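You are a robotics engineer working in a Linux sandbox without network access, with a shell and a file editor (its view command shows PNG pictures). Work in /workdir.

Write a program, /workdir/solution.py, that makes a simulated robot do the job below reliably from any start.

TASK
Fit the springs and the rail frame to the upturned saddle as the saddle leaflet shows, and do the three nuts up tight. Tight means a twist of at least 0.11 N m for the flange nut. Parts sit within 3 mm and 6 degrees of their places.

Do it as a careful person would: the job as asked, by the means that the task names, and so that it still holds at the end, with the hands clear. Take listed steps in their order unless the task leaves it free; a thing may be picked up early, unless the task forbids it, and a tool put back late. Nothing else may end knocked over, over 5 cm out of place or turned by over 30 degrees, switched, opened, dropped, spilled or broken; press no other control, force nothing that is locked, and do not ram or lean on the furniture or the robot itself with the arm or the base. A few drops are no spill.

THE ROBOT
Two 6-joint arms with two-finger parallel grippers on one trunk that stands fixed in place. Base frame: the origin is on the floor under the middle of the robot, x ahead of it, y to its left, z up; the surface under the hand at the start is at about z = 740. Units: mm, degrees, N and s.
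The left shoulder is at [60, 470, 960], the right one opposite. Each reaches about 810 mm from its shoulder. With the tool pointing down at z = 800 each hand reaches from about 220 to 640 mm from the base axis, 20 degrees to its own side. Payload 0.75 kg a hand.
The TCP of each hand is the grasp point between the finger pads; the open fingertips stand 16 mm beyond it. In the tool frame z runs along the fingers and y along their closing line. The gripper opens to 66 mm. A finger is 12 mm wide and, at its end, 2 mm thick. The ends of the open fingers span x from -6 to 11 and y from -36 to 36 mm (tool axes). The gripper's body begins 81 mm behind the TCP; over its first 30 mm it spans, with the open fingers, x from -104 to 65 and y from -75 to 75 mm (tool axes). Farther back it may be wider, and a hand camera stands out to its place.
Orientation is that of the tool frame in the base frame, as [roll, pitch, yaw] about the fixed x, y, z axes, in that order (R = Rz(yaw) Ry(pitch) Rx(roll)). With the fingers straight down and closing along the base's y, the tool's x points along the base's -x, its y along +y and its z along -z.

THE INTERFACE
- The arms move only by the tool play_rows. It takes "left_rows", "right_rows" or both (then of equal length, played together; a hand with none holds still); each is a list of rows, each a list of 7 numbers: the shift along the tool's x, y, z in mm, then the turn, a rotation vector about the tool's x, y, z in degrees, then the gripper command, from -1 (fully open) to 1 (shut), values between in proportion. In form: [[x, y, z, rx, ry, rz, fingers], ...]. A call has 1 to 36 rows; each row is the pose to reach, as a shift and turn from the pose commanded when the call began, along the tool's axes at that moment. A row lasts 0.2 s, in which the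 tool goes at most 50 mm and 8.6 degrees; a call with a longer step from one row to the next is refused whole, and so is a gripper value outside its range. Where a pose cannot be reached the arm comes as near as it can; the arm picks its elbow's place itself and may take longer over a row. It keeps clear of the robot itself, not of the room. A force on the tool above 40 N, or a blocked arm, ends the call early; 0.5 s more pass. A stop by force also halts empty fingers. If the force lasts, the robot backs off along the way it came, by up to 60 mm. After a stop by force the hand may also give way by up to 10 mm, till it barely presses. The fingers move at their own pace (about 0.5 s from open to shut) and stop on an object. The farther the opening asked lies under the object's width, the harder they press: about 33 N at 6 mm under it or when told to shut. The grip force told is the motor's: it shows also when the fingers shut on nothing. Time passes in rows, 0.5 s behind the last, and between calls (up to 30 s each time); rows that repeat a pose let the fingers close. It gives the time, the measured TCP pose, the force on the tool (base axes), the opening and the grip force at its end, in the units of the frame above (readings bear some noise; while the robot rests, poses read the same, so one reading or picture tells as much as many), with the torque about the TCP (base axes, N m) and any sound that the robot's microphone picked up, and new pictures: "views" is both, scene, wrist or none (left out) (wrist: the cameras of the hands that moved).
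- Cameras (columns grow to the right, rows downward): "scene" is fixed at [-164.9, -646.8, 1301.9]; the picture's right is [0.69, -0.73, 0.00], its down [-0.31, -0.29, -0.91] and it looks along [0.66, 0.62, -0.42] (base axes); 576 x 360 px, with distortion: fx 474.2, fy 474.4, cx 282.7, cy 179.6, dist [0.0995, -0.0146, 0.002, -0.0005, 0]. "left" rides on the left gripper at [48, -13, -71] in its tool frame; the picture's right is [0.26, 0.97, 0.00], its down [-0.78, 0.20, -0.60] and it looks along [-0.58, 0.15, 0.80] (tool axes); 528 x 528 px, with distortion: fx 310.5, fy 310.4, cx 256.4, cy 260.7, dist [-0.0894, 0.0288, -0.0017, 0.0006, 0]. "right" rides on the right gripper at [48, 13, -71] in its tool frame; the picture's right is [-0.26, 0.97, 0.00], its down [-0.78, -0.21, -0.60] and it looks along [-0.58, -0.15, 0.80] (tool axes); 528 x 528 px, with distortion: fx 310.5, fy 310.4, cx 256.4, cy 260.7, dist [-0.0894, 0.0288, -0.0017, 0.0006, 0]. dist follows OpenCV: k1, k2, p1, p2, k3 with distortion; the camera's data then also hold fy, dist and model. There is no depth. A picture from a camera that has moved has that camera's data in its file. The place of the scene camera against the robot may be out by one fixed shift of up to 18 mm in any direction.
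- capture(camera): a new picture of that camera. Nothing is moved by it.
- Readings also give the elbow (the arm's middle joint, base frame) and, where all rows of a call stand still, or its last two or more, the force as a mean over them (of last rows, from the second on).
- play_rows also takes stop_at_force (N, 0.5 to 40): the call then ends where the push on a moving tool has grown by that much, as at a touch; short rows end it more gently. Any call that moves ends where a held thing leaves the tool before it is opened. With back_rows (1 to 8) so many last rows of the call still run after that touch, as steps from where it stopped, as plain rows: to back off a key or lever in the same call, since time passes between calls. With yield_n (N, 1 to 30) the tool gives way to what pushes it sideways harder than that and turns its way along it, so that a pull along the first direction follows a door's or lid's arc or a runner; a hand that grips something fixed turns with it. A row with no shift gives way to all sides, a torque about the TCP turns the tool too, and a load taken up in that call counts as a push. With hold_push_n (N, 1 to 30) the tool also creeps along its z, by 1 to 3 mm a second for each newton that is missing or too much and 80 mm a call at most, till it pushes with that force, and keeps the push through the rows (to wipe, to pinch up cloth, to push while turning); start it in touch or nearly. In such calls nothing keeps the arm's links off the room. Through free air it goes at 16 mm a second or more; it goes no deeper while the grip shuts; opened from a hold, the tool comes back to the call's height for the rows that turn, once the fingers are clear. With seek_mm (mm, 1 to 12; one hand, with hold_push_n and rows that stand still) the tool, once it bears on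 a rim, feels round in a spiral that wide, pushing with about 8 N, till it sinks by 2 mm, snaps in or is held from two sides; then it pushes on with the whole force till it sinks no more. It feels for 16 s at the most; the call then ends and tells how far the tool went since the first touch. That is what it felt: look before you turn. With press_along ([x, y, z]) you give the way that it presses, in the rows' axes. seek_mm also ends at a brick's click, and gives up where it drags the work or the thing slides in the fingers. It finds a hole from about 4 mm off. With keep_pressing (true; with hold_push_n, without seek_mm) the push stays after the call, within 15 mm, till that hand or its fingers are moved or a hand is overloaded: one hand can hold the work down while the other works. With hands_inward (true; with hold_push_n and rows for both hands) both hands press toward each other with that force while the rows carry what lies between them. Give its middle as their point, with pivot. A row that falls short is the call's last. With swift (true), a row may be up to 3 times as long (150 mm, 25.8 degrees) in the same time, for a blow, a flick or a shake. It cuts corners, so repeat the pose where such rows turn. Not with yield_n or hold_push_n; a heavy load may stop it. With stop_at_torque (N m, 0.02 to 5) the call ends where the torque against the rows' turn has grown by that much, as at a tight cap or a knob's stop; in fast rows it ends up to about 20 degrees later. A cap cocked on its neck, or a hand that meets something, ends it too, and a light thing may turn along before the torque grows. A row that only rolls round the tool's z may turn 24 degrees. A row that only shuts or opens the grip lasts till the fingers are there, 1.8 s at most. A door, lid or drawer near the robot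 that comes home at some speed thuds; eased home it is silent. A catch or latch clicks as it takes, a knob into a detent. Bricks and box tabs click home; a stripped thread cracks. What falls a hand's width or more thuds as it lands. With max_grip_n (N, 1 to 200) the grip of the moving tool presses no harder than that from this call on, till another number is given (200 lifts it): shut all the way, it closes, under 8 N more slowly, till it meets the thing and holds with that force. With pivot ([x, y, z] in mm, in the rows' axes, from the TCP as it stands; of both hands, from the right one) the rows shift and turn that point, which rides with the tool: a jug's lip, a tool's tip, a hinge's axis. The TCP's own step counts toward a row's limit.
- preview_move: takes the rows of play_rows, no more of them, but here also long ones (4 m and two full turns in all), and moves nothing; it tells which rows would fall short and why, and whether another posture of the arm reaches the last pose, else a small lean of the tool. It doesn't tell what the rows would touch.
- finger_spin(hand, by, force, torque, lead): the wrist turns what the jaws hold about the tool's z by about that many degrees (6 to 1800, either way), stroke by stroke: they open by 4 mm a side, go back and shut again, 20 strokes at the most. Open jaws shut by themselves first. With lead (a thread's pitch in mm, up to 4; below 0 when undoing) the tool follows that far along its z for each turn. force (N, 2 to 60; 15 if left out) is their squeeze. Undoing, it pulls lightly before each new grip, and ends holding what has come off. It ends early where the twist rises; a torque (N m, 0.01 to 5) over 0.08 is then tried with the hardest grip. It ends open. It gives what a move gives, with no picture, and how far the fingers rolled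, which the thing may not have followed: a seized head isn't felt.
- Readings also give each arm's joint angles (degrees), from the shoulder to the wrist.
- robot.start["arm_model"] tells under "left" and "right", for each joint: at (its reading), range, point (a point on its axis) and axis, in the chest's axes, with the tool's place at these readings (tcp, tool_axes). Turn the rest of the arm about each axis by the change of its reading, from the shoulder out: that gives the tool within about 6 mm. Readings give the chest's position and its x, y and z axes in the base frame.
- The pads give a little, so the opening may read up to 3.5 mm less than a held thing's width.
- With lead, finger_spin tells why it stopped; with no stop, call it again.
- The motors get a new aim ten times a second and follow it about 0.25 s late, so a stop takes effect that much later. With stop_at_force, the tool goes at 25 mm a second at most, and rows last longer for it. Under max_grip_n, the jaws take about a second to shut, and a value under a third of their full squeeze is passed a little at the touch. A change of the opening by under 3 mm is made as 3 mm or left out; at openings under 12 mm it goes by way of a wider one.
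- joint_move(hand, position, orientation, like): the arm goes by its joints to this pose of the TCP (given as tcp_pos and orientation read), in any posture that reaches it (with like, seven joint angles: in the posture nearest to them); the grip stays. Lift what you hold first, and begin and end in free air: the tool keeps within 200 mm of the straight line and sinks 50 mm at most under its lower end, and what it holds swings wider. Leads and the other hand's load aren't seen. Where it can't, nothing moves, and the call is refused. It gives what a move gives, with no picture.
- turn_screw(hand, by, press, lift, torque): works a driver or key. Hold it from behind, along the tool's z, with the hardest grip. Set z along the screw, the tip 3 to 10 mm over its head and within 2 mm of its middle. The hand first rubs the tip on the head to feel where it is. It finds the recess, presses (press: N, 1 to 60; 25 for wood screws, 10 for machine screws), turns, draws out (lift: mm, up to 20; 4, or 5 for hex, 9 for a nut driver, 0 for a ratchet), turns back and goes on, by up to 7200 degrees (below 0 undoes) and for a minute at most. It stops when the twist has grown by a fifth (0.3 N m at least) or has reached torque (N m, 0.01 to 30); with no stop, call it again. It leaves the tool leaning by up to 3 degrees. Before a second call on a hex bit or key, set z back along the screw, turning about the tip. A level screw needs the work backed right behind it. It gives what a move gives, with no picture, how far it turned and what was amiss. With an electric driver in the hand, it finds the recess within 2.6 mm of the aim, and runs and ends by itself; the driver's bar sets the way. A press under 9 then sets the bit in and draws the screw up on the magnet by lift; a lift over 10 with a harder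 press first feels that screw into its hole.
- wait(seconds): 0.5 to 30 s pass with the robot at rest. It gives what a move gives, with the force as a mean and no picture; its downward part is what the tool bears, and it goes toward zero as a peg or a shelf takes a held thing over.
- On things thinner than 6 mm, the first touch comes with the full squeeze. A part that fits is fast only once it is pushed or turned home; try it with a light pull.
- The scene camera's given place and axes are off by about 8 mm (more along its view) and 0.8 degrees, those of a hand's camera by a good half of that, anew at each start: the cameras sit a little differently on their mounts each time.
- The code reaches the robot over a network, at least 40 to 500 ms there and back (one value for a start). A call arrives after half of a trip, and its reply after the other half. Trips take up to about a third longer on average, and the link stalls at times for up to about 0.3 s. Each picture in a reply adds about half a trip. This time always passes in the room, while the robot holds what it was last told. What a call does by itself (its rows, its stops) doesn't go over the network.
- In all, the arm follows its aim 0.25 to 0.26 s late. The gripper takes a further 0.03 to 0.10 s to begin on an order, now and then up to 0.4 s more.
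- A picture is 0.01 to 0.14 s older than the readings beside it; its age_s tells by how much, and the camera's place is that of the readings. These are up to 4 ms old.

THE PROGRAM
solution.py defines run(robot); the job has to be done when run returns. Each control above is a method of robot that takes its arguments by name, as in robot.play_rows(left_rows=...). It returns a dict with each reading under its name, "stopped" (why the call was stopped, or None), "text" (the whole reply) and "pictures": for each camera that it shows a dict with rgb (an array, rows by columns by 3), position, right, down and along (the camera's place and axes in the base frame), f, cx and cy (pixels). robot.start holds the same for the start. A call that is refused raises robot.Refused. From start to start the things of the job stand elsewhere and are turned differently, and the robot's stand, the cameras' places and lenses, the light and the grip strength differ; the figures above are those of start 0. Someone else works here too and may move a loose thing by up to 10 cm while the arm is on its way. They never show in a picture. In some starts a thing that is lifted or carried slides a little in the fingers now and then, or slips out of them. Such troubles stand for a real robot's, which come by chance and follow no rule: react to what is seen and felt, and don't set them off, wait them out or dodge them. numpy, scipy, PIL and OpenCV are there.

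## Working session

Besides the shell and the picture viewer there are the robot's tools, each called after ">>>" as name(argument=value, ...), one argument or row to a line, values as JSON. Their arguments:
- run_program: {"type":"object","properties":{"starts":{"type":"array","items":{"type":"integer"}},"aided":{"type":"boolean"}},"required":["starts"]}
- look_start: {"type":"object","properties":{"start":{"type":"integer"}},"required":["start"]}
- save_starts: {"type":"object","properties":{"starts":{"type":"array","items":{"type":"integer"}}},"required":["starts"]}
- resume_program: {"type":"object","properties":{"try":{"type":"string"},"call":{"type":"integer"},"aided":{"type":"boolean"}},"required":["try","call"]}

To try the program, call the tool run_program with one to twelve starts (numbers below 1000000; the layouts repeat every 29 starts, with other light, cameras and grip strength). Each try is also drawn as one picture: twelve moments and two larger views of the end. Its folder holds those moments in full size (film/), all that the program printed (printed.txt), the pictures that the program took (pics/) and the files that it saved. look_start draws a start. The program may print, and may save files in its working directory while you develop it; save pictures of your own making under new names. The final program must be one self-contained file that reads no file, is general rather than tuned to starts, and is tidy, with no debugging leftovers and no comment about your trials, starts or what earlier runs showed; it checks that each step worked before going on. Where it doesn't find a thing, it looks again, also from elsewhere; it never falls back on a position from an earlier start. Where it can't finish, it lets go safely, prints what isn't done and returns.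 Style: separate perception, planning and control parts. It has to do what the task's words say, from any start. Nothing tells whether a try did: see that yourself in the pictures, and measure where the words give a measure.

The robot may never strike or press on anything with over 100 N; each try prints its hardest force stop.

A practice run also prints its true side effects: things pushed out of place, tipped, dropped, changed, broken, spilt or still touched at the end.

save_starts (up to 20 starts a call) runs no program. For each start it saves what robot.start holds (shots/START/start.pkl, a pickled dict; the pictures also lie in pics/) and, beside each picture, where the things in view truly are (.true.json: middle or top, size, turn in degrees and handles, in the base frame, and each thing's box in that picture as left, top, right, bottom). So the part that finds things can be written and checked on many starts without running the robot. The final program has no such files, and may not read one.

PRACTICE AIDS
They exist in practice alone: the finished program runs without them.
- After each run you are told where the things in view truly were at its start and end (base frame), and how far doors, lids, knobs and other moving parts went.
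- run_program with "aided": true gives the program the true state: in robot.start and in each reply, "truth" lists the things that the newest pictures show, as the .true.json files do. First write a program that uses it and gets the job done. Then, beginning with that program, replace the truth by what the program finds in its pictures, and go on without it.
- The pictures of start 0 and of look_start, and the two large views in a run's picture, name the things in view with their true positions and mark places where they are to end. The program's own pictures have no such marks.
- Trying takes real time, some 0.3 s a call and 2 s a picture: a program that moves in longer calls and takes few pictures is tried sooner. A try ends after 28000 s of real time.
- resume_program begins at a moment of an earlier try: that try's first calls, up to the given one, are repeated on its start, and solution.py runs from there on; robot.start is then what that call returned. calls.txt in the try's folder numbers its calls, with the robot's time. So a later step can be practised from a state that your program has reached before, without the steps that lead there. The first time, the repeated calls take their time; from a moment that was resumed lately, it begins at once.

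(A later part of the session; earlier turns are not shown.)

```bash
cd /workdir && cat src/80_arm.py src/85_handling.py solution.py dev/common.py dev/hooks.py dev/load.py dev/off.py dev/ov.py
```

```text
# ======================================================================================
# Control: one arm
# ======================================================================================


class Setback(Exception):
    """A step did not go as planned."""


def grip_for(opening):
    return float(np.clip(1 - 2 * opening / FULL_OPENING, -1, 1))


class Arm:
    """Moves an arm to true poses on the board, in spite of its friction and its false readings."""

    SAG = np.array([0.0, -0.45, 0.0, 0.0, -0.05, 0.0])          # aim minus angle, where a joint bears no friction
    FRICTION = np.array([0.14, 0.72, 0.45, 0.06, 0.24, 0.1])    # how far the aim must lead a moving joint

    def __init__(self, robot, side, scene):
        self.robot, self.side, self.scene = robot, side, scene
        self.linkage = Linkage(robot.start, side)
        self.mount, self.finger_views, self.wood = MOUNTS[side], [], 0.4
        self.errors = ArmErrors(self.linkage, self.mount, np.eye(4))
        self.joints = self.linkage.solve(read_pose(robot.start, side))
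        self.sag, self.grip, self.held, self.hold = self.SAG.copy(), -1.0, None, None
        self.aim = self.joints + self.sag
        self._read(robot.start)

    # ---- poses

    @property
    def tool(self):
        return self.tool_for(self.joints)

    @property
    def tip(self):
        return carry(self.tool, FINGERTIP)

    @property
    def shoulder(self):
        return carry(self.errors.base, self.linkage.shoulder)

    def tool_for(self, joints):
        return self.errors.camera(joints) @ inverse(self.mount)

    def joints_for(self, tool):
        return self.errors.joints_for(tool @ self.mount)

    # ---- calls

    def _read(self, reply):
        joints = self.linkage.solve(read_pose(reply, self.side))
        self.errors.moved(joints - self.joints)
        self.reply, self.joints = reply, joints
        self.opening = float(reply[self.side + "_opening"])

    def _play(self, aims, grips, **options):
        """Sends joint aims as rows. Tells whether all were played."""
        origin = inverse(self.linkage.tool(self.aim))
        steps = [origin @ self.linkage.tool(aim) for aim in aims]
        rows = [[*map(float, step[:3, 3]), *map(float, rotvec_of(step)), float(grip)]
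                for step, grip in zip(steps, np.broadcast_to(grips, len(aims)))]
        reply = self.robot.play_rows(**{self.side + "_rows": rows}, **options)
        self._read(reply)
        whole = not reply["stopped"] and "out of reach" not in reply["text"]
        self.aim = np.array(aims[-1])
        if not whole:       # the robot now takes the measured pose for its aim, and bears the sag by itself
            self.aim, self.sag = self.joints.copy(), np.zeros(6)
        return whole

    def jump(self, tool):
        """Goes by the joints through free air; after that the motors' aim is known exactly."""
        self.sag = self.SAG.copy()
        aim = self.joints_for(tool) + self.sag
        target = self.linkage.tool(aim)
        angles = Rotation.from_matrix(target[:3, :3]).as_euler("xyz", degrees=True)
        self._read(self.robot.joint_move(hand=self.side, position=target[:3, 3].tolist(), orientation=angles.tolist()))
        self.aim = aim

    def follow(self, path, step=30.0, look=False, learn=True, **options):
        """Follows joint angles, leading each joint by its friction, and then lets the friction go slack."""
        rows = paced(self.linkage, path, step)
        heading, mark, aims = np.zeros(6), self.joints, []
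        for joints in rows:
            moving = np.abs(joints - mark) > 0.04
            heading, mark = np.where(moving, np.sign(joints - mark), heading), np.where(moving, joints, mark)
            aims.append(joints + self.sag + heading * self.FRICTION)
        arrival = aims[-1]
        aims += [arrival, arrival, rows[-1] + self.sag]
        pieces = np.array_split(aims, 1 + (len(aims) - 1) // (27 if np.ptp(rows[:, 5]) > 120 else 36))
        for piece in pieces:
            views = {"views": "wrist"} if look and piece is pieces[-1] else {}
            if not self._play(piece, self.grip, **views, **options):
                return False
        if learn:
            lag = arrival - self.joints
            self.sag = np.where(heading != 0, lag - heading * self.FRICTION,
                                np.clip(self.sag, lag - self.FRICTION, lag + self.FRICTION))
        return True

    def go(self, *tools, **options):
        """Goes along straight lines through the poses."""
        stops = [self.tool, *tools]
        path = [joints for start, end in zip(stops, stops[1:]) for joints in straight_path(self, start, end)]
        if not self.follow(path, **options):
            raise Setback(f"the {self.side} arm was stopped on its way")
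        return self.see() if options.get("look") else None

    def travel(self, tool, margin=20.0, **options):
        """Goes to a pose over whatever is in the way."""
        if not self.follow(way_over(self, tool, self.scene.obstacles(), margin), **options):
            raise Setback(f"the {self.side} arm was stopped on its way")
        return self.see() if options.get("look") else None

    def nudge(self, point, shift, twist=0.0):
        """Shifts a point of the hand a little sideways by the wrist alone, whose friction is least."""
        _, points, axes = self.linkage.chain(self.joints + self.errors.offset)
        points, axes = carry(self.errors.base, points[3:]), axes[3:] @ self.errors.base[:3, :3].T
        slopes = np.c_[np.radians(np.cross(axes, point - points))[:, :2], axes[:, 2]].T
        change = np.r_[0, 0, 0, np.linalg.solve(slopes, np.r_[shift[:2], twist])]
        self.follow([self.joints, self.joints + change], look=True, learn=False)
        return self.see()

    def feel_down(self, force, width):
        """Presses straight down and feels round for a hole."""
        below = self.linkage.tool(self.joints_for(raised(self.tool, -20)))
        way = unit(carry(inverse(self.linkage.tool(self.joints)), below[:3, 3]))
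        self._play([self.aim] * 3, self.grip, hold_push_n=force, seek_mm=width, press_along=way.tolist(), views="wrist")
        return self.see()

    def set_opening(self, opening, **options):
        self.grip = grip_for(opening)
        self._play([self.aim], self.grip, **options)

    # ---- seeing

    def picture(self):
        """The picture of the last reply, at the pose that the readings suggest."""
        picture = Picture(self.reply["pictures"][self.side])
        if self.opening > 60 and self.held is None and len(self.finger_views) < 6:
            self.finger_views.append((picture, self.opening))
            self.mount = fit_mount(self.side, self.finger_views).pose
        picture.pose = self.errors.camera(self.joints)
        picture.free = free_of_fingers(picture, self.mount, self.opening)
        return picture

    def see(self):
        """The picture of the last reply, placed by what it shows of the board; None if that fails."""
        picture = self.picture()
        fit = self.scene.locate_camera(picture, self.errors.spread(self.joints), self._held_before)
        picture.placed = fit.share > 0.45 and fit.support > 25
        if picture.placed:
            self.errors.learn(self.joints, fit)
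            self.scene.follow_saddle(fit)
            picture.pose = fit.pose
        self.scene.judge_wood(picture, self.wood)
        self.wood = picture.wood
        return picture

    def _held_before(self, camera):
        return [self.held.at(camera @ inverse(self.mount) @ self.hold)] if self.held else []

    def look(self):
        self._play([self.aim], self.grip, views="wrist")
        return self.see()

    def find_board(self):
        """Looks for the saddle in the last picture, with no knowledge of where the board is."""
        picture, best = self.picture(), None
        for _, saddle in saddle_guesses(picture):
            errors = ArmErrors(self.linkage, self.mount, self.scene.saddle.pose @ inverse(saddle))
            errors.doubt_base(10, 5)
            picture.pose = errors.camera(self.joints)
            fit = self.scene.locate_camera(picture, errors.spread(self.joints))
            if fit.share > 0.55 and fit.support > (best[0].support if best else 160):
                best = fit, errors
        if best:
            self.errors = best[1]
            self.errors.learn(self.joints, best[0])
        return best is not None


# ======================================================================================
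# Control: taking a part and putting it in its place
# ======================================================================================


class Handling:
    """One arm's work on one part, along a planned move."""

    def __init__(self, move, part):
        self.arm, self.scene, self.part, self.grip = move.arm, move.arm.scene, part, move.grip
        self.kind, self.width = part.kind, GRIPS[part.kind].width
        self.place = inverse(self.scene.saddle.pose) @ move.goal

    # ---- taking

    def take(self):
        arm, part = self.arm, self.part
        arm.grip = -1.0
        self._resight(arm.travel(raised(part.pose @ self.grip, 55), 30, look=True), 4.0)
        arm.grip = grip_for(self.width + Berth.SLACK)
        above = self.kind.height - carry(self.grip, FINGERTIP)[2] + 5
        self._resight(arm.go(raised(part.pose @ self.grip, min(above, 18)), step=15, look=True), 1.5)
        target = part.pose @ self.grip
        for _ in range(3):
            arm.go(target, step=8)
            if length(twist_between(arm.tool, target)[:3]) < 1.5:
                break
        arm.set_opening(0)
        self.scene.loose.remove(part)
        arm.held, arm.hold = part, inverse(arm.tool) @ part.pose
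        arm.hold[1, 3] = inverse(self.grip)[1, 3]
        self._find_in_hand(arm.go(raised(arm.tool, 30), step=8, look=True))

    def _resight(self, picture, doubt):
        fit = self.scene.pin_down(self.part, [picture], doubt)
        if fit.share < self.kind.least_share:
            raise Setback(f"the {self.kind.name} is not where it was")
        self.part.pose = fit.pose

    def _find_in_hand(self, picture):
        arm = self.arm
        tool = picture.pose @ inverse(arm.mount)
        where = tool @ arm.hold
        spread = np.kron(np.eye(2), tool[:3, :3]) * (1.0, 0.4, 1.0, 1.0, 2.5, 1.0)
        spread[:3] += np.radians(np.cross(spread[3:].T, where[:3, 3] - carry(tool, FINGERTIP))).T
        fit = fit_body(self.part.at(where), [picture], self.scene.bodies(), spread)
        if fit.share < 0.25:
            raise Setback(f"the {self.kind.name} is not in the hand")
        arm.hold = inverse(tool) @ fit.pose

    # ---- putting

    def _goal(self, height):
        return raised(self.scene.saddle.pose @ self.place, height)

    def _tool_for(self, height):
        return self._goal(height) @ inverse(self.arm.hold)

    @property
    def height(self):
        """Of the held part over its place."""
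        return (self.arm.tool @ self.arm.hold)[2, 3] - self._goal(0)[2, 3]

    def align(self, height, tolerance=1.0):
        """Brings the part to a height over its place, and there into line with it."""
        arm = self.arm
        picture = arm.go(self._tool_for(height), step=10, look=True)
        for _ in range(3):
            self._find_in_hand(picture)
            where = arm.tool @ arm.hold
            miss = twist_between(where, self._goal(height))
            twist = miss[5] if self.kind.period > 60 else 0.0
            self.note(miss)
            if length(miss[:2]) + abs(twist) < tolerance and abs(miss[2]) < 3:
                break
            if length(miss[:2]) < 3 and abs(miss[2]) < 3:
                picture = arm.nudge(where[:3, 3], miss[:3], twist)
            else:
                picture = arm.go(self._tool_for(height), step=10, look=True)

    def thread(self, gate):
        """Gets the part over the tips of its studs, which it meets at the height `gate`."""
        arm = self.arm
        for attempt in range(4):
            self.align(gate + 5)
            self.scene.saddle_touched()
            self._find_in_hand(arm.go(self._tool_for(gate - 9), step=3, learn=False, look=True))
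            self.note([self.height - gate])
            if self.height > gate - 3.5:
                self.scene.saddle_touched()
                self._find_in_hand(arm.feel_down(4, 3 + attempt))
                self.note([self.height - gate])
            if self.height < gate - 3.5:
                return
            arm.go(raised(arm.tool, 10), step=5)
        raise Setback(f"the {self.kind.name} does not go onto its stud")

    def lower(self, slack=1.5):
        """Lowers the part to its place, pushing a little more each time that it sticks."""
        for push in (1, 5, 10):
            self.scene.saddle_touched()
            self._find_in_hand(self.arm.go(self._tool_for(-push), step=8, learn=False, look=True))
            self.note([self.height])
            if self.height < slack:
                return

    def note(self, miss):
        pass

    def let_go(self):
        arm, part = self.arm, self.part
        part.pose = arm.tool @ arm.hold
        arm.follow([arm.joints, arm.joints], learn=False)
        arm.set_opening(self.width + Berth.SLACK)
        arm.held = None


import sys; sys.path.insert(0,'/workdir/dev')
import load; load.load(globals(),'89')
import hooks; from hooks import f, print
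hooks.install(globals()); hooks.install2(globals()); exec(open('/workdir/dev/common.py').read())
def run(robot):
    try: main(hooks.Counted(robot))
    finally: hooks.dump()
def main(robot):
    scene,arms=survey(robot)
    hooks.checkpoint(globals(),robot,(scene,arms),'survey')
    for k,(kind,g,gate) in enumerate(goals()[:9]):
        m,p=plan(scene,arms,kind,g,gate); H=Handling(m,p); A=m.arm
        H.take()
        A.travel(H._tool_for(gate+18),12)
        if kind is LARGE_SPRING: H.align(gate+5,4); H.align(12,1.2)
        elif kind is NOSE_SPRING: H.align(gate+5,2); H.align(14,1.2)
        else: H.thread(gate)
        H.lower()
        H.let_go()
        if kind is LOWER_CUP: p.pose=scene.saddle.pose@pose(g[:3,3]*(1,1,0)+(0,0,23.2))
        scene.fitted.append(p); scene.saddle_touched()
        q=A.go(raised(A.tool,35),step=10,look=True); ft=scene.refit(p,[q],1.5,2,2,1)
        print('RESULT',kind.name,f(twist_between(scene.saddle.pose@g,ft.pose)))
        p.pose=ft.pose if kind is FRAME else scene.saddle.pose@(g if kind is not LOWER_CUP else raised(g,-4.8))
        A.go(raised(A.tool,max(125-A.tip[2],5)))
        hooks.checkpoint(globals(),robot,(scene,arms),f'done{k}')
# dev-only: survey and goals
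def survey(robot):
    scene=Scene(); arms=[Arm(robot,s,scene) for s in ('left','right')]
    pics=[]
    for A,sg in zip(arms,(1,-1)): A.picture()
    arms[1].jump(tool_at(np.array([300,-380,990.]),0))
    for A,sg in zip(arms,(1,-1)):
        for k,(x,y) in enumerate([(450,40),(450,-80),(450,160)]):
            T=viewpoint(A,np.array([x,y,770.]),330) if sg>0 else viewpoint(A,np.array([*carry(inverse(arms[0].errors.base),(-25,20,0))[:2],770]),330,20*k)
            if k==0: A.jump(T); A._play([A.aim],A.grip,views='wrist')
            else: A.follow(straight_path(A,A.tool,T),look=True)
            if A.find_board(): break
        else: print('no board'); return
        pics.append(A.see())
        for x,y in [(-120,130),(70,130),(70,310),(-120,330)] if sg>0 else [(-120,-60),(80,-40),(70,-240),(-100,-300)]:
            T=viewpoint(A,np.array([x,y,10.]),300)
            if T is None: print('no view',x,y); continue
            pics.append(A.go(T,look=True))
        park(A)
    for kinds,cnt in (((FRAME,),1),((LARGE_SPRING,),2),((LOWER_CUP,UPPER_CUP),4),((BRACE,),1),((NOSE_SPRING,),1),((NUT,),3)):
        for p in scene.discover(kinds,pics,scene.LOW,scene.HIGH,cnt): print('found',p.kind.name,f(p.pose[:3,3]),f(rotvec_of(p.pose),0))
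    return scene,arms
def park(A):
    T=tool_at(carry(A.errors.base,(300,380*(1 if A.side=='left' else -1),990.)),0)
    if length(T[:3,3]-A.tool[:3,3])>30: A.grip=-1.0; A.travel(T,30)
def goals():
    G=[]; rear=STUD_TIPS[[1,0]]
    for kind,z in ((LOWER_CUP,28),(LARGE_SPRING,26.3),(UPPER_CUP,80.2)): G+=[(kind,pose((x,y,z)),tz-z) for x,y,tz in rear]
    G+=[(NOSE_SPRING,pose((0,-94.1,22.7)),59.3),(FRAME,pose((0,0,89.2)),23),(BRACE,pose((0,76,92.2)),20)]
    G+=[(NUT,pose((x,y,z-16)),16) for x,y,z in STUD_TIPS[[1,0,2]]]
    return G
def plan(scene,arms,kind,g,rise):
    opts=[]
    for p in [p for p in scene.loose if p.kind is kind]:
        src,tg=Berth(scene,p,p.pose,40,True),Berth(scene,p,scene.saddle.pose@g,rise+12,False)
        opts+=[(Move(A,src,tg),p) for A in arms]
    m,p=min(opts,key=lambda o:o[0].cost)
    T=m.goal@m.grip; U=p.pose@m.grip
    print(f'PLAN {kind.name} {m.arm.side} cost {m.cost:.1f} pitch {angle_between(T[:3,2],-Z_AXIS):.0f} yaw {bearing(-U[:3,0]):.0f}->{bearing(-T[:3,0]):.0f} from {f(p.pose[:3,3])}')
    for A in arms:
        if A is not m.arm: park(A)
    return m,p
def resume(robot,path):
    scene,arms=hooks.restore(globals(),robot,path)
    for A in arms: A.reply=robot.start; A.finger_views=[None]*6
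    return scene,arms
# dev-only logging
import pickle, os, time, sys, cv2, numpy as np
from draw import overlay
np.set_printoptions(precision=2,suppress=True,linewidth=220)
LOG=[]; T0=time.time(); _out=None
_print=print
def print(*a):
    global _out
    if _out is None: _out=open('trace.txt','w',buffering=1)
    _print(*a,file=_out)
def f(v,n=1): return '['+' '.join(f'{x:.{n}f}' for x in np.ravel(v))+']'
def install(g,verbose=True):
    Arm=g['Arm']; os.makedirs('ov',exist_ok=True); st=dict(n=0)
    rd=Arm._read
    def _read(s,r):
        rd(s,r); st['t']=r.get('time',0)
    Arm._read=_read
    pl=Arm._play
    def _play(s,aims,grips,**o):
        ok=pl(s,aims,grips,**o); r=s.reply; k=s.side
        LOG.append(dict(kind='play',side=k,aims=np.array(aims),joints=s.joints,F=r[k+'_force'],T=r[k+'_torque'],t=r['time'],ok=ok,opt=o,sag=s.sag.copy(),held=s.held is not None))
        if not ok or set(o)-{'views'}: print('   TEXT',o,r['stopped'],'|',r['text'].split('time:')[0][:400].replace('\n',' '))
        snd=[l for l in r['text'].split('\n') if 'sound' in l.lower() or 'heard' in l.lower()]
        if snd: print('   SOUND',snd)
        return ok
    Arm._play=_play
    fo=Arm.follow
    def follow(s,path,**o):
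        ok=fo(s,path,**o); r=s.reply; k=s.side
        e=g['twist_between'](s.tool_for(path[-1]),s.tool)
        if verbose: print(f"  {k[0]} t={r['time']:.0f} tip {f(s.tip)} err {f(e)} q {f(s.joints,0)} sag {f(s.sag,2)} F {f(r[k+'_force'],0)} op {s.opening} gf {r[k+'_grasp_force']}")
        return ok
    Arm.follow=follow
    lc=g['Scene'].locate_camera
    def locate(s,*a,**k):
        st['fit']=lc(s,*a,**k); return st['fit']
    g['Scene'].locate_camera=locate
    se=Arm.see
    def see(s):
        q=se(s); ft=st['fit']; q.rgb=s.reply['pictures'][s.side]['rgb']; q.n=st['n']; st['n']+=1; q.side=s.side
        d=g['twist_between'](ft.starts[0]@g['inverse'](s.mount),ft.pose@g['inverse'](s.mount))
        print(f"  see#{q.n} {s.side} share {ft.share:.2f} n {ft.count} d {f(d)} |u| {np.linalg.norm(ft.steps):.1f} sd {f(np.sqrt(np.diag(ft.covariance))[:3],2)} wood {q.wood:.2f} saddle {f(g['twist_between'](g['SADDLE_ON_BOARD'],s.scene.saddle.pose)[[0,1,5]])}")
        held=s._held_before(q.pose)
        cv2.imwrite(f'ov/{q.n:03d}.jpg',overlay(g,q.rgb,q,s.scene.bodies()+held,text=f'#{q.n} t={st["t"]:.0f} {ft.share:.2f}')[...,::-1])
        d=dict(s.reply['pictures'][s.side]); d['rgb']=cv2.imencode('.png',d['rgb'])[1]
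        LOG.append(dict(kind='see',n=q.n,side=s.side,data=d,pose=q.pose,mount=s.mount,opening=s.opening,joints=s.joints,wood=q.wood,placed=q.placed,
            hold=s.hold,held=s.held.kind.name if s.held else None,saddle=s.scene.saddle.pose,parts=[(p.kind.name,p.pose,p in s.scene.fitted) for p in s.scene.loose+s.scene.fitted],truth=s.reply.get('truth')))
        return q
    Arm.see=see
def dump():
    pickle.dump(LOG,open('log.pkl','wb')); _print('real time %.0f'%(time.time()-T0))
import io
def _names(g):
    N={id(v):k for k,v in g.items() if isinstance(v,type) or type(v).__name__=='Kind'}
    for k,v in g.items():
        if type(v).__name__=='Kind': N[id(v.solids)]='solids:'+k
    return N
def checkpoint(g,robot,obj,name):
    N=_names(g); N[id(robot)]='robot'
    class P(pickle.Pickler):
        def persistent_id(s,o):
            if type(o).__name__=='Picture' or (isinstance(o,dict) and 'pictures' in o): return 'none'
            return N.get(id(o)) if not (isinstance(o,type) and o.__module__ in ('builtins','numpy')) else None
    P(open(f'ck_{name}.pkl','wb')).dump(obj); print(f'CHECKPOINT {name} after call {CALLS[0]}')
def restore(g,robot,path):
    class U(pickle.Unpickler):
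        def persistent_load(s,k): return robot if k=='robot' else None if k=='none' else g[k[7:]].solids if k.startswith('solids:') else g[k]
    return U(open(path,'rb')).load()
CALLS=[0]
class Counted:
    def __init__(s,r): s.r=r; s.start=r.start; s.Refused=r.Refused
    def __getattr__(s,k):
        fn=getattr(s.r,k)
        def call(**a):
            CALLS[0]+=1; return fn(**a)
        return call
def install2(g):
    H=g['Handling']; tb=g['twist_between']; inv=g['inverse']
    fb=g['fit_body']
    def fit_body(body,pictures,others,spread):
        ft=fb(body,pictures,others,spread)
        if len(pictures)==1 and 'discover' not in [sys._getframe(k).f_code.co_name for k in (1,2,3)]:
            print(f"    fit({sys._getframe(1).f_code.co_name}) #{getattr(pictures[0],'n','?')} share {ft.share:.2f} n {ft.count} d {f(tb(body.pose,ft.pose))} at {f(ft.pose[:3,3])} tilt {f(ft.pose[:2,2]*57.3)} sd {f(np.sqrt(np.diag(ft.covariance)),2)}")
            LOG.append(dict(kind='fit',n=getattr(pictures[0],'n',None),pose=ft.pose,start=body.pose,name=[k for k,v in g.items() if type(v).__name__=='Kind' and v.solids is body.solids],share=ft.share))
        return ft
    g['fit_body']=fit_body
    H.note=lambda s,miss: print(f'    MISS {f(miss,2)} hold {f(tb(inv(s.grip),s.arm.hold))}')
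import glob,sys
def source(upto='99'):
    return ''.join(open(f).read() for f in sorted(glob.glob('/workdir/src/*.py')) if f.split('/')[-1][:2]<=upto)
def load(g,upto='99'):
    for f in sorted(glob.glob('/workdir/src/*.py')):
        if f.split('/')[-1][:2]<=upto: exec(compile(open(f).read(),f,'exec'),g)
import sys,time,pickle,json,glob; sys.path.insert(0,'/workdir/dev')
import load; load.load(globals(),'99')
from draw import overlay
from sheet import sheet
from hooks import f
np.set_printoptions(precision=2,suppress=True,linewidth=200)
def rundir(r): return sorted(glob.glob(f'/workdir/runs/{r}*'))[-1]
def getlog(r): return pickle.load(open(rundir(r)+'/log.pkl','rb'))
def mkpic(e):
    d=dict(e['data']); d['rgb']=cv2.imdecode(d['rgb'],1); q=Picture(d); q.rgb=d['rgb']; q.pose=e['pose']; q.wood=e['wood']; q.n=e['n']; q.placed=e['placed']; q.side=e['side']
    q.free=free_of_fingers(q,e['mount'],e['opening']); q.e=e; return q
def pics(r,ns=None): return [mkpic(e) for e in getlog(r) if e['kind']=='see' and (ns is None or e['n'] in ns)]
def truth(k):
    T={}
    for fn in glob.glob(f'/workdir/shots/{k%29}/pics/*.true.json'):
        for t in json.load(open(fn))['things']: T[(t['name'],tuple(t['centre']))]=t
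    B=[np.array(c) for n,c in T if n=='saddle board'][0]; B[2]=749
    return [(n,np.array(c)-B,t.get('yaw'),t.get('tilt')) for (n,c),t in T.items()]
KINDS={k.name:k for k in (LOWER_CUP,UPPER_CUP,LARGE_SPRING,NOSE_SPRING,FRAME,BRACE,NUT)}
def zoom(q,bodies,others,c,r,size=300,text=''):
    d=length(q.eye-c); u=q.project(np.array(c,float)); s=size/(2*310*r/d)
    M=np.array([[s,0,size/2-s*u[0]],[0,s,size/2-s*u[1]]]); im=cv2.warpAffine(q.rgb,M,(size,size),flags=cv2.INTER_CUBIC)
    if bodies:
        E=clear_edges(q,bodies,others); off,tr=E.search(4)
        for k in range(len(off)):
            w=tr[k]/(1+(off[k]/1.5)**2)**2; p=M@np.r_[E.pixels[k],1]
            cv2.circle(im,tuple(np.rint(p*8).astype(int)),10,(0,255,0) if w.max()>.25 else (255,0,255),-1,cv2.LINE_AA,3)
            if tr[k,0]>0.3: cv2.line(im,tuple(np.rint(p*8).astype(int)),tuple(np.rint(M@np.r_[E.pixels[k]+off[k,0]*E.across[k],1]*8).astype(int)),(255,0,0),1,cv2.LINE_AA,3)
    cv2.putText(im,f'{q.n} d{d:.0f} {text}',(3,14),0,.45,(255,255,0),1,cv2.LINE_AA); return im
import sys,glob; sys.path.insert(0,'/workdir/dev')
from sheet import sheet
r=sorted(glob.glob(f'/workdir/runs/{sys.argv[1]}*'))[-1]; ns=[int(a) for a in sys.argv[2:]]
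sheet([f'{r}/ov/{n:03d}.jpg' for n in ns],'/workdir/tmp/a.png',cols=min(3,len(ns)),scale=0.65 if len(ns)>2 else 0.9)
```

View /workdir/start0/pics/000_scene.png

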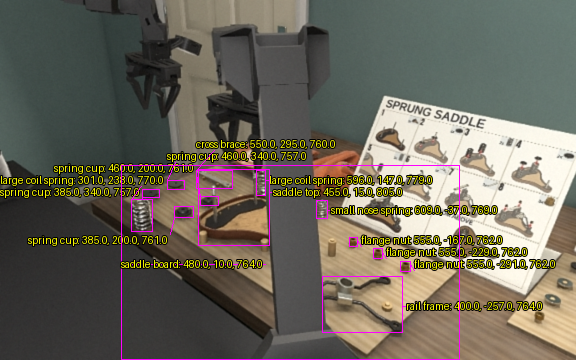

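```bash
cd /workdir && ls runs runs/011_start9 tmp | head -120; sed -n 1,200p runs/011_start9/trace.txt | cut -c1-260 | sed -n 20,130p
```

```text
runs:
003_start9
004_start0
005_start0
006_start11
007_start0
007_start16
007_start3
007_start7
008_start0
009_start0
010_start0
011_start0
011_start9

runs/011_start9:
calls.txt
ck_done0.pkl
ck_done1.pkl
ck_done2.pkl
ck_survey.pkl
film
film.png
log.pkl
ov
pics
printed.txt
solution.py
trace.txt

tmp:
V11.pkl
a.png
b.png
geo0.pkl
geo1.pkl
p1.txt
p2.txt
scenes0.png
scenes1.png
sfm11.pkl
t1.py
t2.py
tab.py
v.py
  r t=36 tip [-183.7 -291.5 243.5] err [-3.6 -0.3 2.0 0.2 0.2 0.0] q [20 -97 108 0 79 19] sag [0.08 0.05 -0.73 -0.14 -0.25 0.26] F [-3 -1 -2] op 66.1 gf 0.1
found rail frame [-39.8 -241.1 35.5] [-0 0 0]
found large spring [-170.5 296.5 -9.0] [-0 0 -0]
found large spring [-176.3 -46.4 -9.0] [-0 -0 -0]
found lower spring cup [-94.9 189.9 8.0] [-0 0 0]
found upper spring cup [-19.9 330.2 4.0] [-0 -0 0]
found lower spring cup [-19.7 190.0 8.0] [-0 -0 -0]
found upper spring cup [-94.9 330.2 4.0] [-0 0 0]
found cross brace [70.9 285.9 9.0] [-0 -0 90]
found nose spring [-171.6 126.6 -9.0] [0 -0 -0]
found flange nut [75.6 -177.3 6.3] [-10 -3 -15]
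found flange nut [75.6 -239.1 8.4] [-5 -8 1]
found flange nut [74.8 -300.8 7.9] [5 7 0]
CHECKPOINT survey after call 15
PLAN lower spring cup right cost 4.4 pitch 25 yaw 45->45 from [-94.9 189.9 8.0]
  r t=58 tip [-96.4 187.7 48.7] err [-1.4 -2.1 -13.3 -0.7 0.5 -0.1] q [63 -22 37 -9 52 20] sag [0.08 -0.93 -1.19 -0.17 0.34 0.09] F [4 8 -1] op 66.1 gf 0.0
  see#10 right share 0.71 n 546 d [0.7 0.6 0.6 0.1 0.0 0.1] |u| 1.2 sd [0.15 0.16 0.27] wood 0.34 saddle [0.0 -0.1 0.0]
    fit(refit) #10 share 0.68 n 122 d [0.2 0.1 -0.3 0.3 -0.1 0.0] at [-94.7 190.1 7.7] tilt [-0.1 -0.3] sd [0.28 0.22 0.41 0.55 0.55 0.00]
    fit(pin_down) #10 share 0.68 n 123 d [-0.0 0.0 0.0 0.0 0.0 0.0] at [-94.9 189.9 8.0] tilt [0.0 0.0] sd [0.08 0.08 0.00 0.00 0.00 0.00]
  r t=60 tip [-95.9 190.0 20.5] err [-1.0 0.3 -1.5 -0.4 -0.0 -0.1] q [63 -19 38 -10 49 22] sag [-0.11 -1.30 -0.66 0.18 -0.23 -0.23] F [-4 -8 -1] op 54.0 gf 0.1
  see#11 right share 0.71 n 420 d [0.0 -0.0 -0.4 -0.0 -0.1 -0.1] |u| 1.3 sd [0.14 0.14 0.19] wood 0.33 saddle [0.0 -0.1 0.0]
    fit(refit) #11 share 0.68 n 137 d [0.0 -0.0 0.0 0.2 0.0 0.0] at [-94.9 189.9 8.0] tilt [0.0 -0.2] sd [0.24 0.18 0.24 0.38 0.38 0.00]
    fit(pin_down) #11 share 0.68 n 136 d [0.0 0.0 0.0 0.0 0.0 0.0] at [-94.9 189.9 8.0] tilt [0.0 -0.0] sd [0.08 0.08 0.00 0.00 0.00 0.00]
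  r t=62 tip [-92.5 189.9 9.6] err [2.3 -0.2 2.7 0.6 0.1 -0.3] q [62 -19 38 -10 46 22] sag [0.17 -0.96 -0.90 -0.16 0.15 -0.19] F [4 7 -1] op 54.0 gf 0.2
  r t=64 tip [-95.4 191.8 10.2] err [-0.7 1.9 3.3 0.0 -0.3 0.3] q [63 -18 38 -10 47 22] sag [-0.02 -0.85 -0.52 0.04 -0.14 -0.18] F [-8 -13 2] op 54.0 gf 0.0
  r t=66 tip [-96.0 188.6 2.9] err [-1.1 -1.2 -3.9 -0.4 0.4 -0.0] q [63 -18 38 -10 47 22] sag [-0.01 -1.21 -0.41 -0.18 -0.41 -0.05] F [-6 -11 1] op 54.0 gf 0.0
  r t=69 tip [-95.6 189.7 33.1] err [0.2 1.1 -0.2 0.3 -0.3 0.2] q [63 -21 38 -10 50 21] sag [-0.01 -1.22 -0.55 -0.04 0.14 -0.02] F [3 9 -2] op 39.5 gf 28.2
  see#12 right share 0.79 n 178 d [0.7 0.2 -0.3 0.1 -0.0 0.1] |u| 1.5 sd [0.35 0.24 0.36] wood 0.34 saddle [-0.1 -0.2 0.0]
    fit(_find_in_hand) #12 share 0.71 n 107 d [0.5 0.3 -0.3 0.4 -0.3 -0.0] at [-93.3 191.4 37.3] tilt [-0.6 -0.7] sd [0.37 0.28 0.27 0.41 0.41 1.00]
  r t=73 tip [34.0 77.6 127.1] err [0.9 -0.6 1.2 -0.3 -0.2 -0.0] q [45 -30 38 -1 59 -1] sag [-0.02 -1.33 -0.06 0.35 -0.36 -0.10] F [7 6 1] op 39.5 gf 28.4
  r t=75 tip [30.2 77.6 110.0] err [-2.9 -0.7 -2.7 -0.1 0.4 0.0] q [46 -30 41 -0 56 -1] sag [-0.02 -1.07 -1.00 0.18 -0.05 -0.18] F [-2 -4 -1] op 39.5 gf 27.8
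  see#13 right share 0.76 n 350 d [-0.2 0.1 0.2 0.0 0.0 -0.2] |u| 1.2 sd [0.35 0.27 0.29] wood 0.34 saddle [0.1 -0.3 -0.0]
    fit(_find_in_hand) #13 share 0.64 n 110 d [0.4 0.2 -0.2 0.5 -0.2 -0.0] at [32.0 79.5 114.5] tilt [0.2 -0.4] sd [0.36 0.28 0.28 0.45 0.43 1.00]
    MISS [3.15 0.17 2.70 -0.38 -0.19 0.14] hold [-3.7 -0.2 -1.8 -0.3 -1.5 0.1]
  r t=76 tip [33.5 79.7 116.4] err [0.4 1.7 3.5 0.4 0.1 -0.1] q [45 -29 38 -0 58 -1] sag [-0.03 -1.14 -0.26 -0.12 -0.49 -0.22] F [-4 -4 -0] op 39.5 gf 27.6
  see#14 right share 0.77 n 342 d [0.1 -0.2 0.4 -0.0 -0.0 -0.1] |u| 0.8 sd [0.30 0.22 0.27] wood 0.35 saddle [0.2 -0.4 -0.0]
    fit(_find_in_hand) #14 share 0.63 n 110 d [0.1 0.1 -0.2 -0.0 0.2 0.0] at [35.7 81.4 120.9] tilt [0.2 -0.3] sd [0.36 0.28 0.28 0.44 0.45 0.99]
    MISS [-0.48 -1.80 -3.74 -0.33 -0.18 0.12] hold [-3.8 -0.2 -1.6 -0.4 -1.4 0.1]
  r t=78 tip [33.5 77.4 110.0] err [0.3 -0.3 -3.1 -0.1 -0.3 0.3] q [45 -30 40 -1 56 -1] sag [-0.03 -1.20 -0.78 0.05 0.22 0.06] F [8 9 -0] op 39.5 gf 28.2
  see#15 right share 0.76 n 329 d [0.0 0.0 -0.2 -0.0 0.0 -0.0] |u| 0.5 sd [0.28 0.21 0.25] wood 0.35 saddle [0.2 -0.5 -0.0]
    fit(_find_in_hand) #15 share 0.62 n 110 d [0.1 0.0 -0.0 0.2 -0.3 -0.0] at [35.7 79.4 113.9] tilt [-0.6 -0.0] sd [0.36 0.28 0.29 0.45 0.44 0.99]
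    MISS [-0.50 0.14 3.29 -0.04 0.59 -0.28] hold [-3.9 -0.2 -1.5 -0.3 -1.7 0.1]
  r t=80 tip [34.1 78.1 114.4] err [1.2 0.5 1.3 0.1 -0.0 -0.0] q [45 -29 38 -0 58 -1] sag [0.04 -1.38 -0.22 -0.04 -0.02 0.13] F [8 8 2] op 39.5 gf 27.9
  see#16 right share 0.77 n 334 d [-0.2 -0.0 0.1 -0.0 0.0 -0.0] |u| 0.5 sd [0.26 0.21 0.25] wood 0.34 saddle [0.2 -0.5 0.0]
  r t=83 tip [33.8 78.1 99.9] err [0.8 0.5 0.8 0.1 -0.0 -0.4] q [45 -28 40 -1 56 -1] sag [0.04 -1.38 -0.22 -0.04 -0.02 0.13] F [6 6 -1] op 39.5 gf 28.0
  see#17 right share 0.75 n 324 d [-0.1 -0.1 -0.3 -0.0 0.0 0.0] |u| 0.3 sd [0.28 0.24 0.23] wood 0.34 saddle [0.3 -0.5 -0.0]
    fit(_find_in_hand) #17 share 0.62 n 110 d [0.1 -0.0 -0.0 -0.1 -0.0 -0.0] at [35.9 80.0 103.8] tilt [-0.0 0.0] sd [0.36 0.28 0.29 0.44 0.42 0.99]
    MISS [-8.42] hold [-3.9 -0.3 -1.5 -0.2 -1.7 0.1]
  r t=87 tip [33.4 77.5 26.4] err [0.4 -0.1 3.5 -0.0 -0.1 -0.2] q [45 -23 44 -1 46 -1] sag [0.04 -1.38 -0.22 -0.04 -0.02 0.13] F [-1 -2 1] op 39.5 gf 28.2
  see#18 right share 0.74 n 154 d [0.0 -0.2 -0.3 -0.1 -0.0 -0.0] |u| 1.1 sd [0.37 0.33 0.15] wood 0.34 saddle [-0.6 -1.3 -0.1]
    fit(_find_in_hand) #18 share 0.55 n 91 d [-0.6 -0.3 0.5 0.2 -0.5 0.1] at [35.1 78.8 30.7] tilt [-0.7 -0.1] sd [0.43 0.34 0.34 0.43 0.45 0.99]
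    MISS [2.71] hold [-3.5 -0.1 -2.2 0.0 -2.2 -0.1]
  r t=89 tip [33.8 78.2 25.0] err [0.9 1.1 6.6 0.3 -0.4 -0.0] q [45 -23 43 -0 46 -1] sag [0.04 -1.38 -0.22 -0.04 -0.02 0.13] F [8 7 6] op 39.5 gf 28.1
  see#19 right share 0.73 n 153 d [0.1 0.0 0.3 -0.0 -0.1 -0.0] |u| 0.6 sd [0.35 0.31 0.13] wood 0.35 saddle [-0.8 -1.1 -0.3]
    fit(_find_in_hand) #19 share 0.59 n 93 d [-0.4 -0.3 0.4 -0.0 0.3 0.0] at [35.1 79.5 30.2] tilt [-0.1 -0.2] sd [0.41 0.33 0.33 0.42 0.44 1.00]
    MISS [2.25] hold [-3.1 0.0 -2.8 -0.2 -1.9 0.0]
  r t=91 tip [34.4 78.7 25.3] err [0.9 1.3 12.2 0.5 -0.6 0.1] q [45 -23 44 -1 46 -1] sag [0.04 -1.38 -0.22 -0.04 -0.02 0.13] F [-2 -3 8] op 39.5 gf 28.3
  see#20 right share 0.71 n 153 d [-0.2 -0.1 0.1 -0.0 0.0 -0.1] |u| 0.6 sd [0.34 0.31 0.14] wood 0.35 saddle [-0.6 -0.8 -0.2]
    fit(_find_in_hand) #20 share 0.57 n 93 d [-0.2 -0.2 0.1 -0.0 0.2 0.0] at [35.3 79.7 30.5] tilt [-0.4 -0.4] sd [0.42 0.32 0.32 0.43 0.44 1.00]
    MISS [2.48] hold [-2.9 -0.0 -3.0 -0.2 -1.8 0.0]
  r t=93 tip [34.2 78.7 25.5] err [-0.0 0.1 0.1 -0.1 -0.1 -0.0] q [45 -23 43 -1 46 -0] sag [0.04 -1.38 -0.22 -0.04 -0.02 0.13] F [-1 -1 2] op 39.5 gf 27.8
  r t=96 tip [32.9 77.2 55.7] err [-2.2 -0.4 -5.0 -0.3 0.4 0.0] q [45 -26 43 -1 50 -0] sag [0.04 -1.67 -0.51 -0.10 0.05 0.08] F [4 4 -3] op 53.6 gf 0.0
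  see#21 right share 0.63 n 399 d [-0.1 -0.0 0.2 0.0 0.0 -0.1] |u| 0.8 sd [0.28 0.27 0.16] wood 0.35 saddle [0.1 -0.6 0.0]
    fit(refit) #21 share 0.52 n 113 d [0.2 -0.0 0.8 -0.6 -1.4 0.0] at [35.2 79.4 24.0] tilt [-1.4 0.6] sd [0.35 0.25 0.52 0.77 0.65 0.00]
RESULT lower spring cup [0.2 -0.0 -4.0 -0.6 -1.4 0.0]
  r t=99 tip [33.5 77.5 122.8] err [0.7 0.4 -2.1 -0.1 0.0 -0.0] q [45 -30 37 -1 59 -1] sag [0.04 -2.09 -0.10 0.02 -0.04 -0.00] F [14 14 -0] op 53.6 gf 0.1
CHECKPOINT done0 after call 35
PLAN lower spring cup left cost 2.0 pitch 10 yaw -45->-30 from [-19.7 190.0 8.0]
  r t=104 tip [-182.8 -290.6 247.7] err [-2.8 0.1 6.4 0.5 -1.5 0.1] q [20 -98 108 -0 79 19] sag [-0.22 -0.32 -0.42 0.07 0.06 -0.20] F [-0 -0 -1] op 65.7 gf 0.1
  l t=109 tip [-20.9 191.2 51.3] err [-1.0 1.0 -9.2 0.7 0.8 0.1] q [-43 -37 63 0 55 3] sag [-0.12 -1.46 0.08 -0.03 -0.36 0.02] F [-2 4 0] op 66.1 gf 0.0
  see#22 left share 0.73 n 470 d [0.1 0.0 -0.5 -0.1 -0.0 -0.2] |u| 1.4 sd [0.17 0.22 0.28] wood 0.33 saddle [0.2 -0.4 0.0]
    fit(refit) #22 share 0.80 n 116 d [-0.1 -0.0 0.2 -0.7 -0.2 0.0] at [-19.8 190.0 8.2] tilt [-0.2 0.7] sd [0.20 0.15 0.44 0.68 0.65 0.00]
    fit(pin_down) #22 share 0.77 n 118 d [-0.0 -0.0 0.0 0.0 0.0 0.0] at [-19.7 190.0 8.0] tilt [-0.0 -0.0] sd [0.07 0.08 0.00 0.00 0.00 0.00]
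  l t=111 tip [-20.6 190.3 23.1] err [-0.9 0.3 1.1 -0.0 -0.1 0.1] q [-43 -35 65 0 50 3] sag [-0.06 -1.16 -0.28 -0.09 -0.25 0.17] F [-1 1 -1] op 54.0 gf 0.0
  see#23 left share 0.72 n 352 d [0.1 0.0 0.1 0.0 -0.0 -0.1] |u| 0.8 sd [0.13 0.17 0.24] wood 0.33 saddle [0.2 -0.3 0.0]
    fit(refit) #23 share 0.78 n 120 d [0.0 -0.0 0.1 -0.3 -0.4 0.0] at [-19.7 189.9 8.1] tilt [-0.4 0.3] sd [0.17 0.13 0.28 0.46 0.45 0.00]
    fit(pin_down) #23 share 0.75 n 120 d [-0.0 0.0 0.0 0.0 0.0 0.0] at [-19.7 189.9 8.0] tilt [0.0 -0.0] sd [0.06 0.07 0.00 0.00 0.00 0.00]
  l t=113 tip [-18.4 188.5 6.5] err [1.3 -1.4 1.1 -0.1 -0.2 -0.2] q [-43 -33 64 0 48 3] sag [-0.02 -1.25 0.11 -0.17 -0.30 0.05] F [6 -4 0] op 54.0 gf 0.0
  l t=115 tip [-21.3 191.2 2.9] err [-1.5 1.2 -2.5 0.2 0.2 -0.1] q [-43 -33 65 0 48 3] sag [-0.00 -1.33 -0.25 -0.17 -0.12 -0.03] F [4 -3 -2] op 54.0 gf 0.0
  l t=116 tip [-20.0 190.3 5.5] err [-0.2 0.4 0.1 -0.0 -0.0 0.3] q [-43 -33 65 0 48 3] sag [-0.00 -1.23 -0.44 -0.18 -0.00 0.32] F [7 -6 -2] op 54.0 gf 0.0
  l t=120 tip [-21.1 191.1 34.6] err [-0.8 0.8 -1.2 0.2 0.2 -0.0] q [-43 -36 64 0 52 3] sag [-0.00 -1.32 -0.50 -0.18 -0.16 0.32] F [8 -8 -2] op 39.9 gf 27.7
  see#24 left share 0.69 n 186 d [-0.1 0.0 -0.1 -0.0 0.0 0.1] |u| 0.3 sd [0.39 0.39 0.46] wood 0.33 saddle [0.2 -0.3 0.0]
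    fit(_find_in_hand) #24 share 0.64 n 105 d [0.3 -0.2 -0.0 -0.7 -0.2 0.0] at [-20.5 190.6 36.7] tilt [0.1 0.5] sd [0.23 0.15 0.31 0.49 0.44 1.00]
  l t=123 tip [-87.1 78.4 129.7] err [-1.3 -1.6 1.6 -0.4 -0.0 -0.3] q [-57 -32 38 5 76 -27] sag [0.12 -1.08 -0.65 0.03 0.11 0.16] F [4 -7 1] op 39.9 gf 27.7
  l t=125 tip [-84.9 80.6 112.4] err [1.0 0.5 -2.6 0.2 0.2 0.0] q [-57 -31 39 6 74 -27] sag [-0.01 -1.53 -0.30 0.10 -0.08 0.04] F [6 -8 -1] op 39.9 gf 27.8
  see#25 left share 0.73 n 314 d [0.3 -0.4 0.1 -0.1 -0.1 -0.0] |u| 0.6 sd [0.31 0.36 0.37] wood 0.33 saddle [0.2 -0.4 0.1]
    fit(_find_in_hand) #25 share 0.64 n 105 d [-0.1 0.2 0.1 0.1 0.4 0.0] at [-83.7 79.9 114.8] tilt [0.5 -0.2] sd [0.25 0.12 0.31 0.49 0.45 1.00]
    MISS [-1.19 -0.40 2.43 -0.23 -0.53 0.03] hold [-0.7 0.2 0.3 0.5 -0.3 0.2]
  l t=127 tip [-84.8 79.9 112.7] err [0.8 0.1 0.3 0.0 -0.3 0.1] q [-57 -31 39 5 74 -28] sag [-0.01 -1.53 -0.30 0.10 -0.08 0.04] F [-0 -1 -1] op 39.9 gf 28.3
  see#26 left share 0.73 n 317 d [-0.1 -0.1 -0.1 -0.0 0.0 -0.0] |u| 0.7 sd [0.23 0.27 0.29] wood 0.33 saddle [0.2 -0.4 0.1]
    fit(_find_in_hand) #26 share 0.64 n 105 d [0.0 -0.0 0.0 -0.0 0.0 0.0] at [-84.1 79.5 114.9] tilt [0.6 -0.1] sd [0.25 0.11 0.31 0.48 0.46 1.00]
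    MISS [-0.86 -0.05 2.27 -0.12 -0.62 0.02] hold [-0.7 0.2 0.3 0.6 -0.3 0.2]
  l t=130 tip [-85.2 79.6 101.0] err [0.6 -0.1 0.1 -0.1 0.0 -0.1] q [-57 -31 41 6 72 -28] sag [-0.01 -1.53 -0.30 0.10 -0.08 0.04] F [8 -12 -0] op 39.9 gf 27.9
  see#27 left share 0.72 n 325 d [-0.0 0.0 0.4 -0.0 -0.0 0.1] |u| 0.7 sd [0.20 0.25 0.23] wood 0.33 saddle [0.3 -0.5 0.2]
    fit(_find_in_hand) #27 share 0.57 n 105 d [-0.1 0.1 0.1 0.1 0.1 0.0] at [-84.5 79.4 103.8] tilt [0.1 0.1] sd [0.26 0.12 0.32 0.51 0.48 1.00]
    MISS [-8.37] hold [-0.7 0.2 0.2 0.6 -0.2 0.2]
  l t=134 tip [-84.2 79.4 27.9] err [1.4 -0.1 3.4 -0.2 -0.3 0.1] q [-57 -26 46 7 62 -29] sag [-0.01 -1.53 -0.30 0.10 -0.08 0.04] F [4 -5 -0] op 39.5 gf 28.0
  see#28 left share 0.55 n 207 d [0.1 -0.2 -0.4 -0.1 0.0 -0.1] |u| 1.2 sd [0.17 0.23 0.25] wood 0.31 saddle [-0.2 0.0 -0.1]
    fit(_find_in_hand) #28 share 0.37 n 79 d [-0.9 0.3 1.0 -2.4 -3.1 -0.1] at [-84.2 79.3 30.9] tilt [-3.3 2.6] sd [0.35 0.19 0.45 0.73 0.73 1.00]
    MISS [2.92] hold [0.0 0.0 -0.9 1.1 -4.1 0.2]
  l t=136 tip [-84.4 79.6 24.9] err [0.7 -0.7 5.3 -0.1 -0.1 -0.1] q [-57 -22 38 5 69 -27] sag [-0.01 -1.53 -0.30 0.10 -0.08 0.04] F [-4 6 1] op 39.5 gf 28.2
  see#29 left share 0.60 n 201 d [-0.0 0.1 -0.2 -0.0 -0.0 -0.0] |u| 0.5 sd [0.14 0.20 0.19] wood 0.32 saddle [-0.2 0.1 -0.0]
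    fit(_find_in_hand) #29 share 0.35 n 80 d [-0.4 0.2 0.6 -0.8 -0.9 -0.0] at [-84.9 79.8 28.7] tilt [-1.0 0.9] sd [0.33 0.19 0.50 0.72 0.89 1.00]
    MISS [0.67] hold [0.4 0.0 -1.5 1.4 -5.3 0.1]
  l t=138 tip [-84.4 80.1 26.1] err [0.1 0.4 1.4 0.2 -0.0 0.0] q [-57 -22 38 5 69 -27] sag [-0.01 -1.53 -0.30 0.10 -0.08 0.04] F [-7 12 -2] op 39.5 gf 27.9
  l t=142 tip [-83.9 80.0 60.8] err [0.3 -0.4 -0.2 -0.0 0.0 0.1] q [-57 -24 36 5 74 -27] sag [-0.01 -1.71 0.03 0.11 -0.24 0.17] F [5 -8 -2] op 53.6 gf 0.1
  see#30 left share 0.61 n 453 d [0.0 -0.3 0.2 0.0 -0.0 -0.0] |u| 1.1 sd [0.15 0.19 0.16] wood 0.32 saddle [-1.0 0.1 -0.3]
    fit(refit) #30 share 0.41 n 83 d [0.1 0.1 -0.3 0.0 -0.2 -0.0] at [-85.7 80.5 22.9] tilt [-0.2 -0.0] sd [0.33 0.27 1.33 1.62 1.60 0.00]
RESULT lower spring cup [0.1 0.1 -5.1 0.0 -0.2 -0.0]
  l t=144 tip [-84.5 80.8 125.2] err [-0.7 1.0 0.2 -0.1 -0.2 -0.3] q [-57 -28 30 5 83 -26] sag [-0.01 -0.97 -1.37 0.05 0.62 -0.05] F [9 -13 1] op 53.6 gf 0.0
CHECKPOINT done1 after call 53
```

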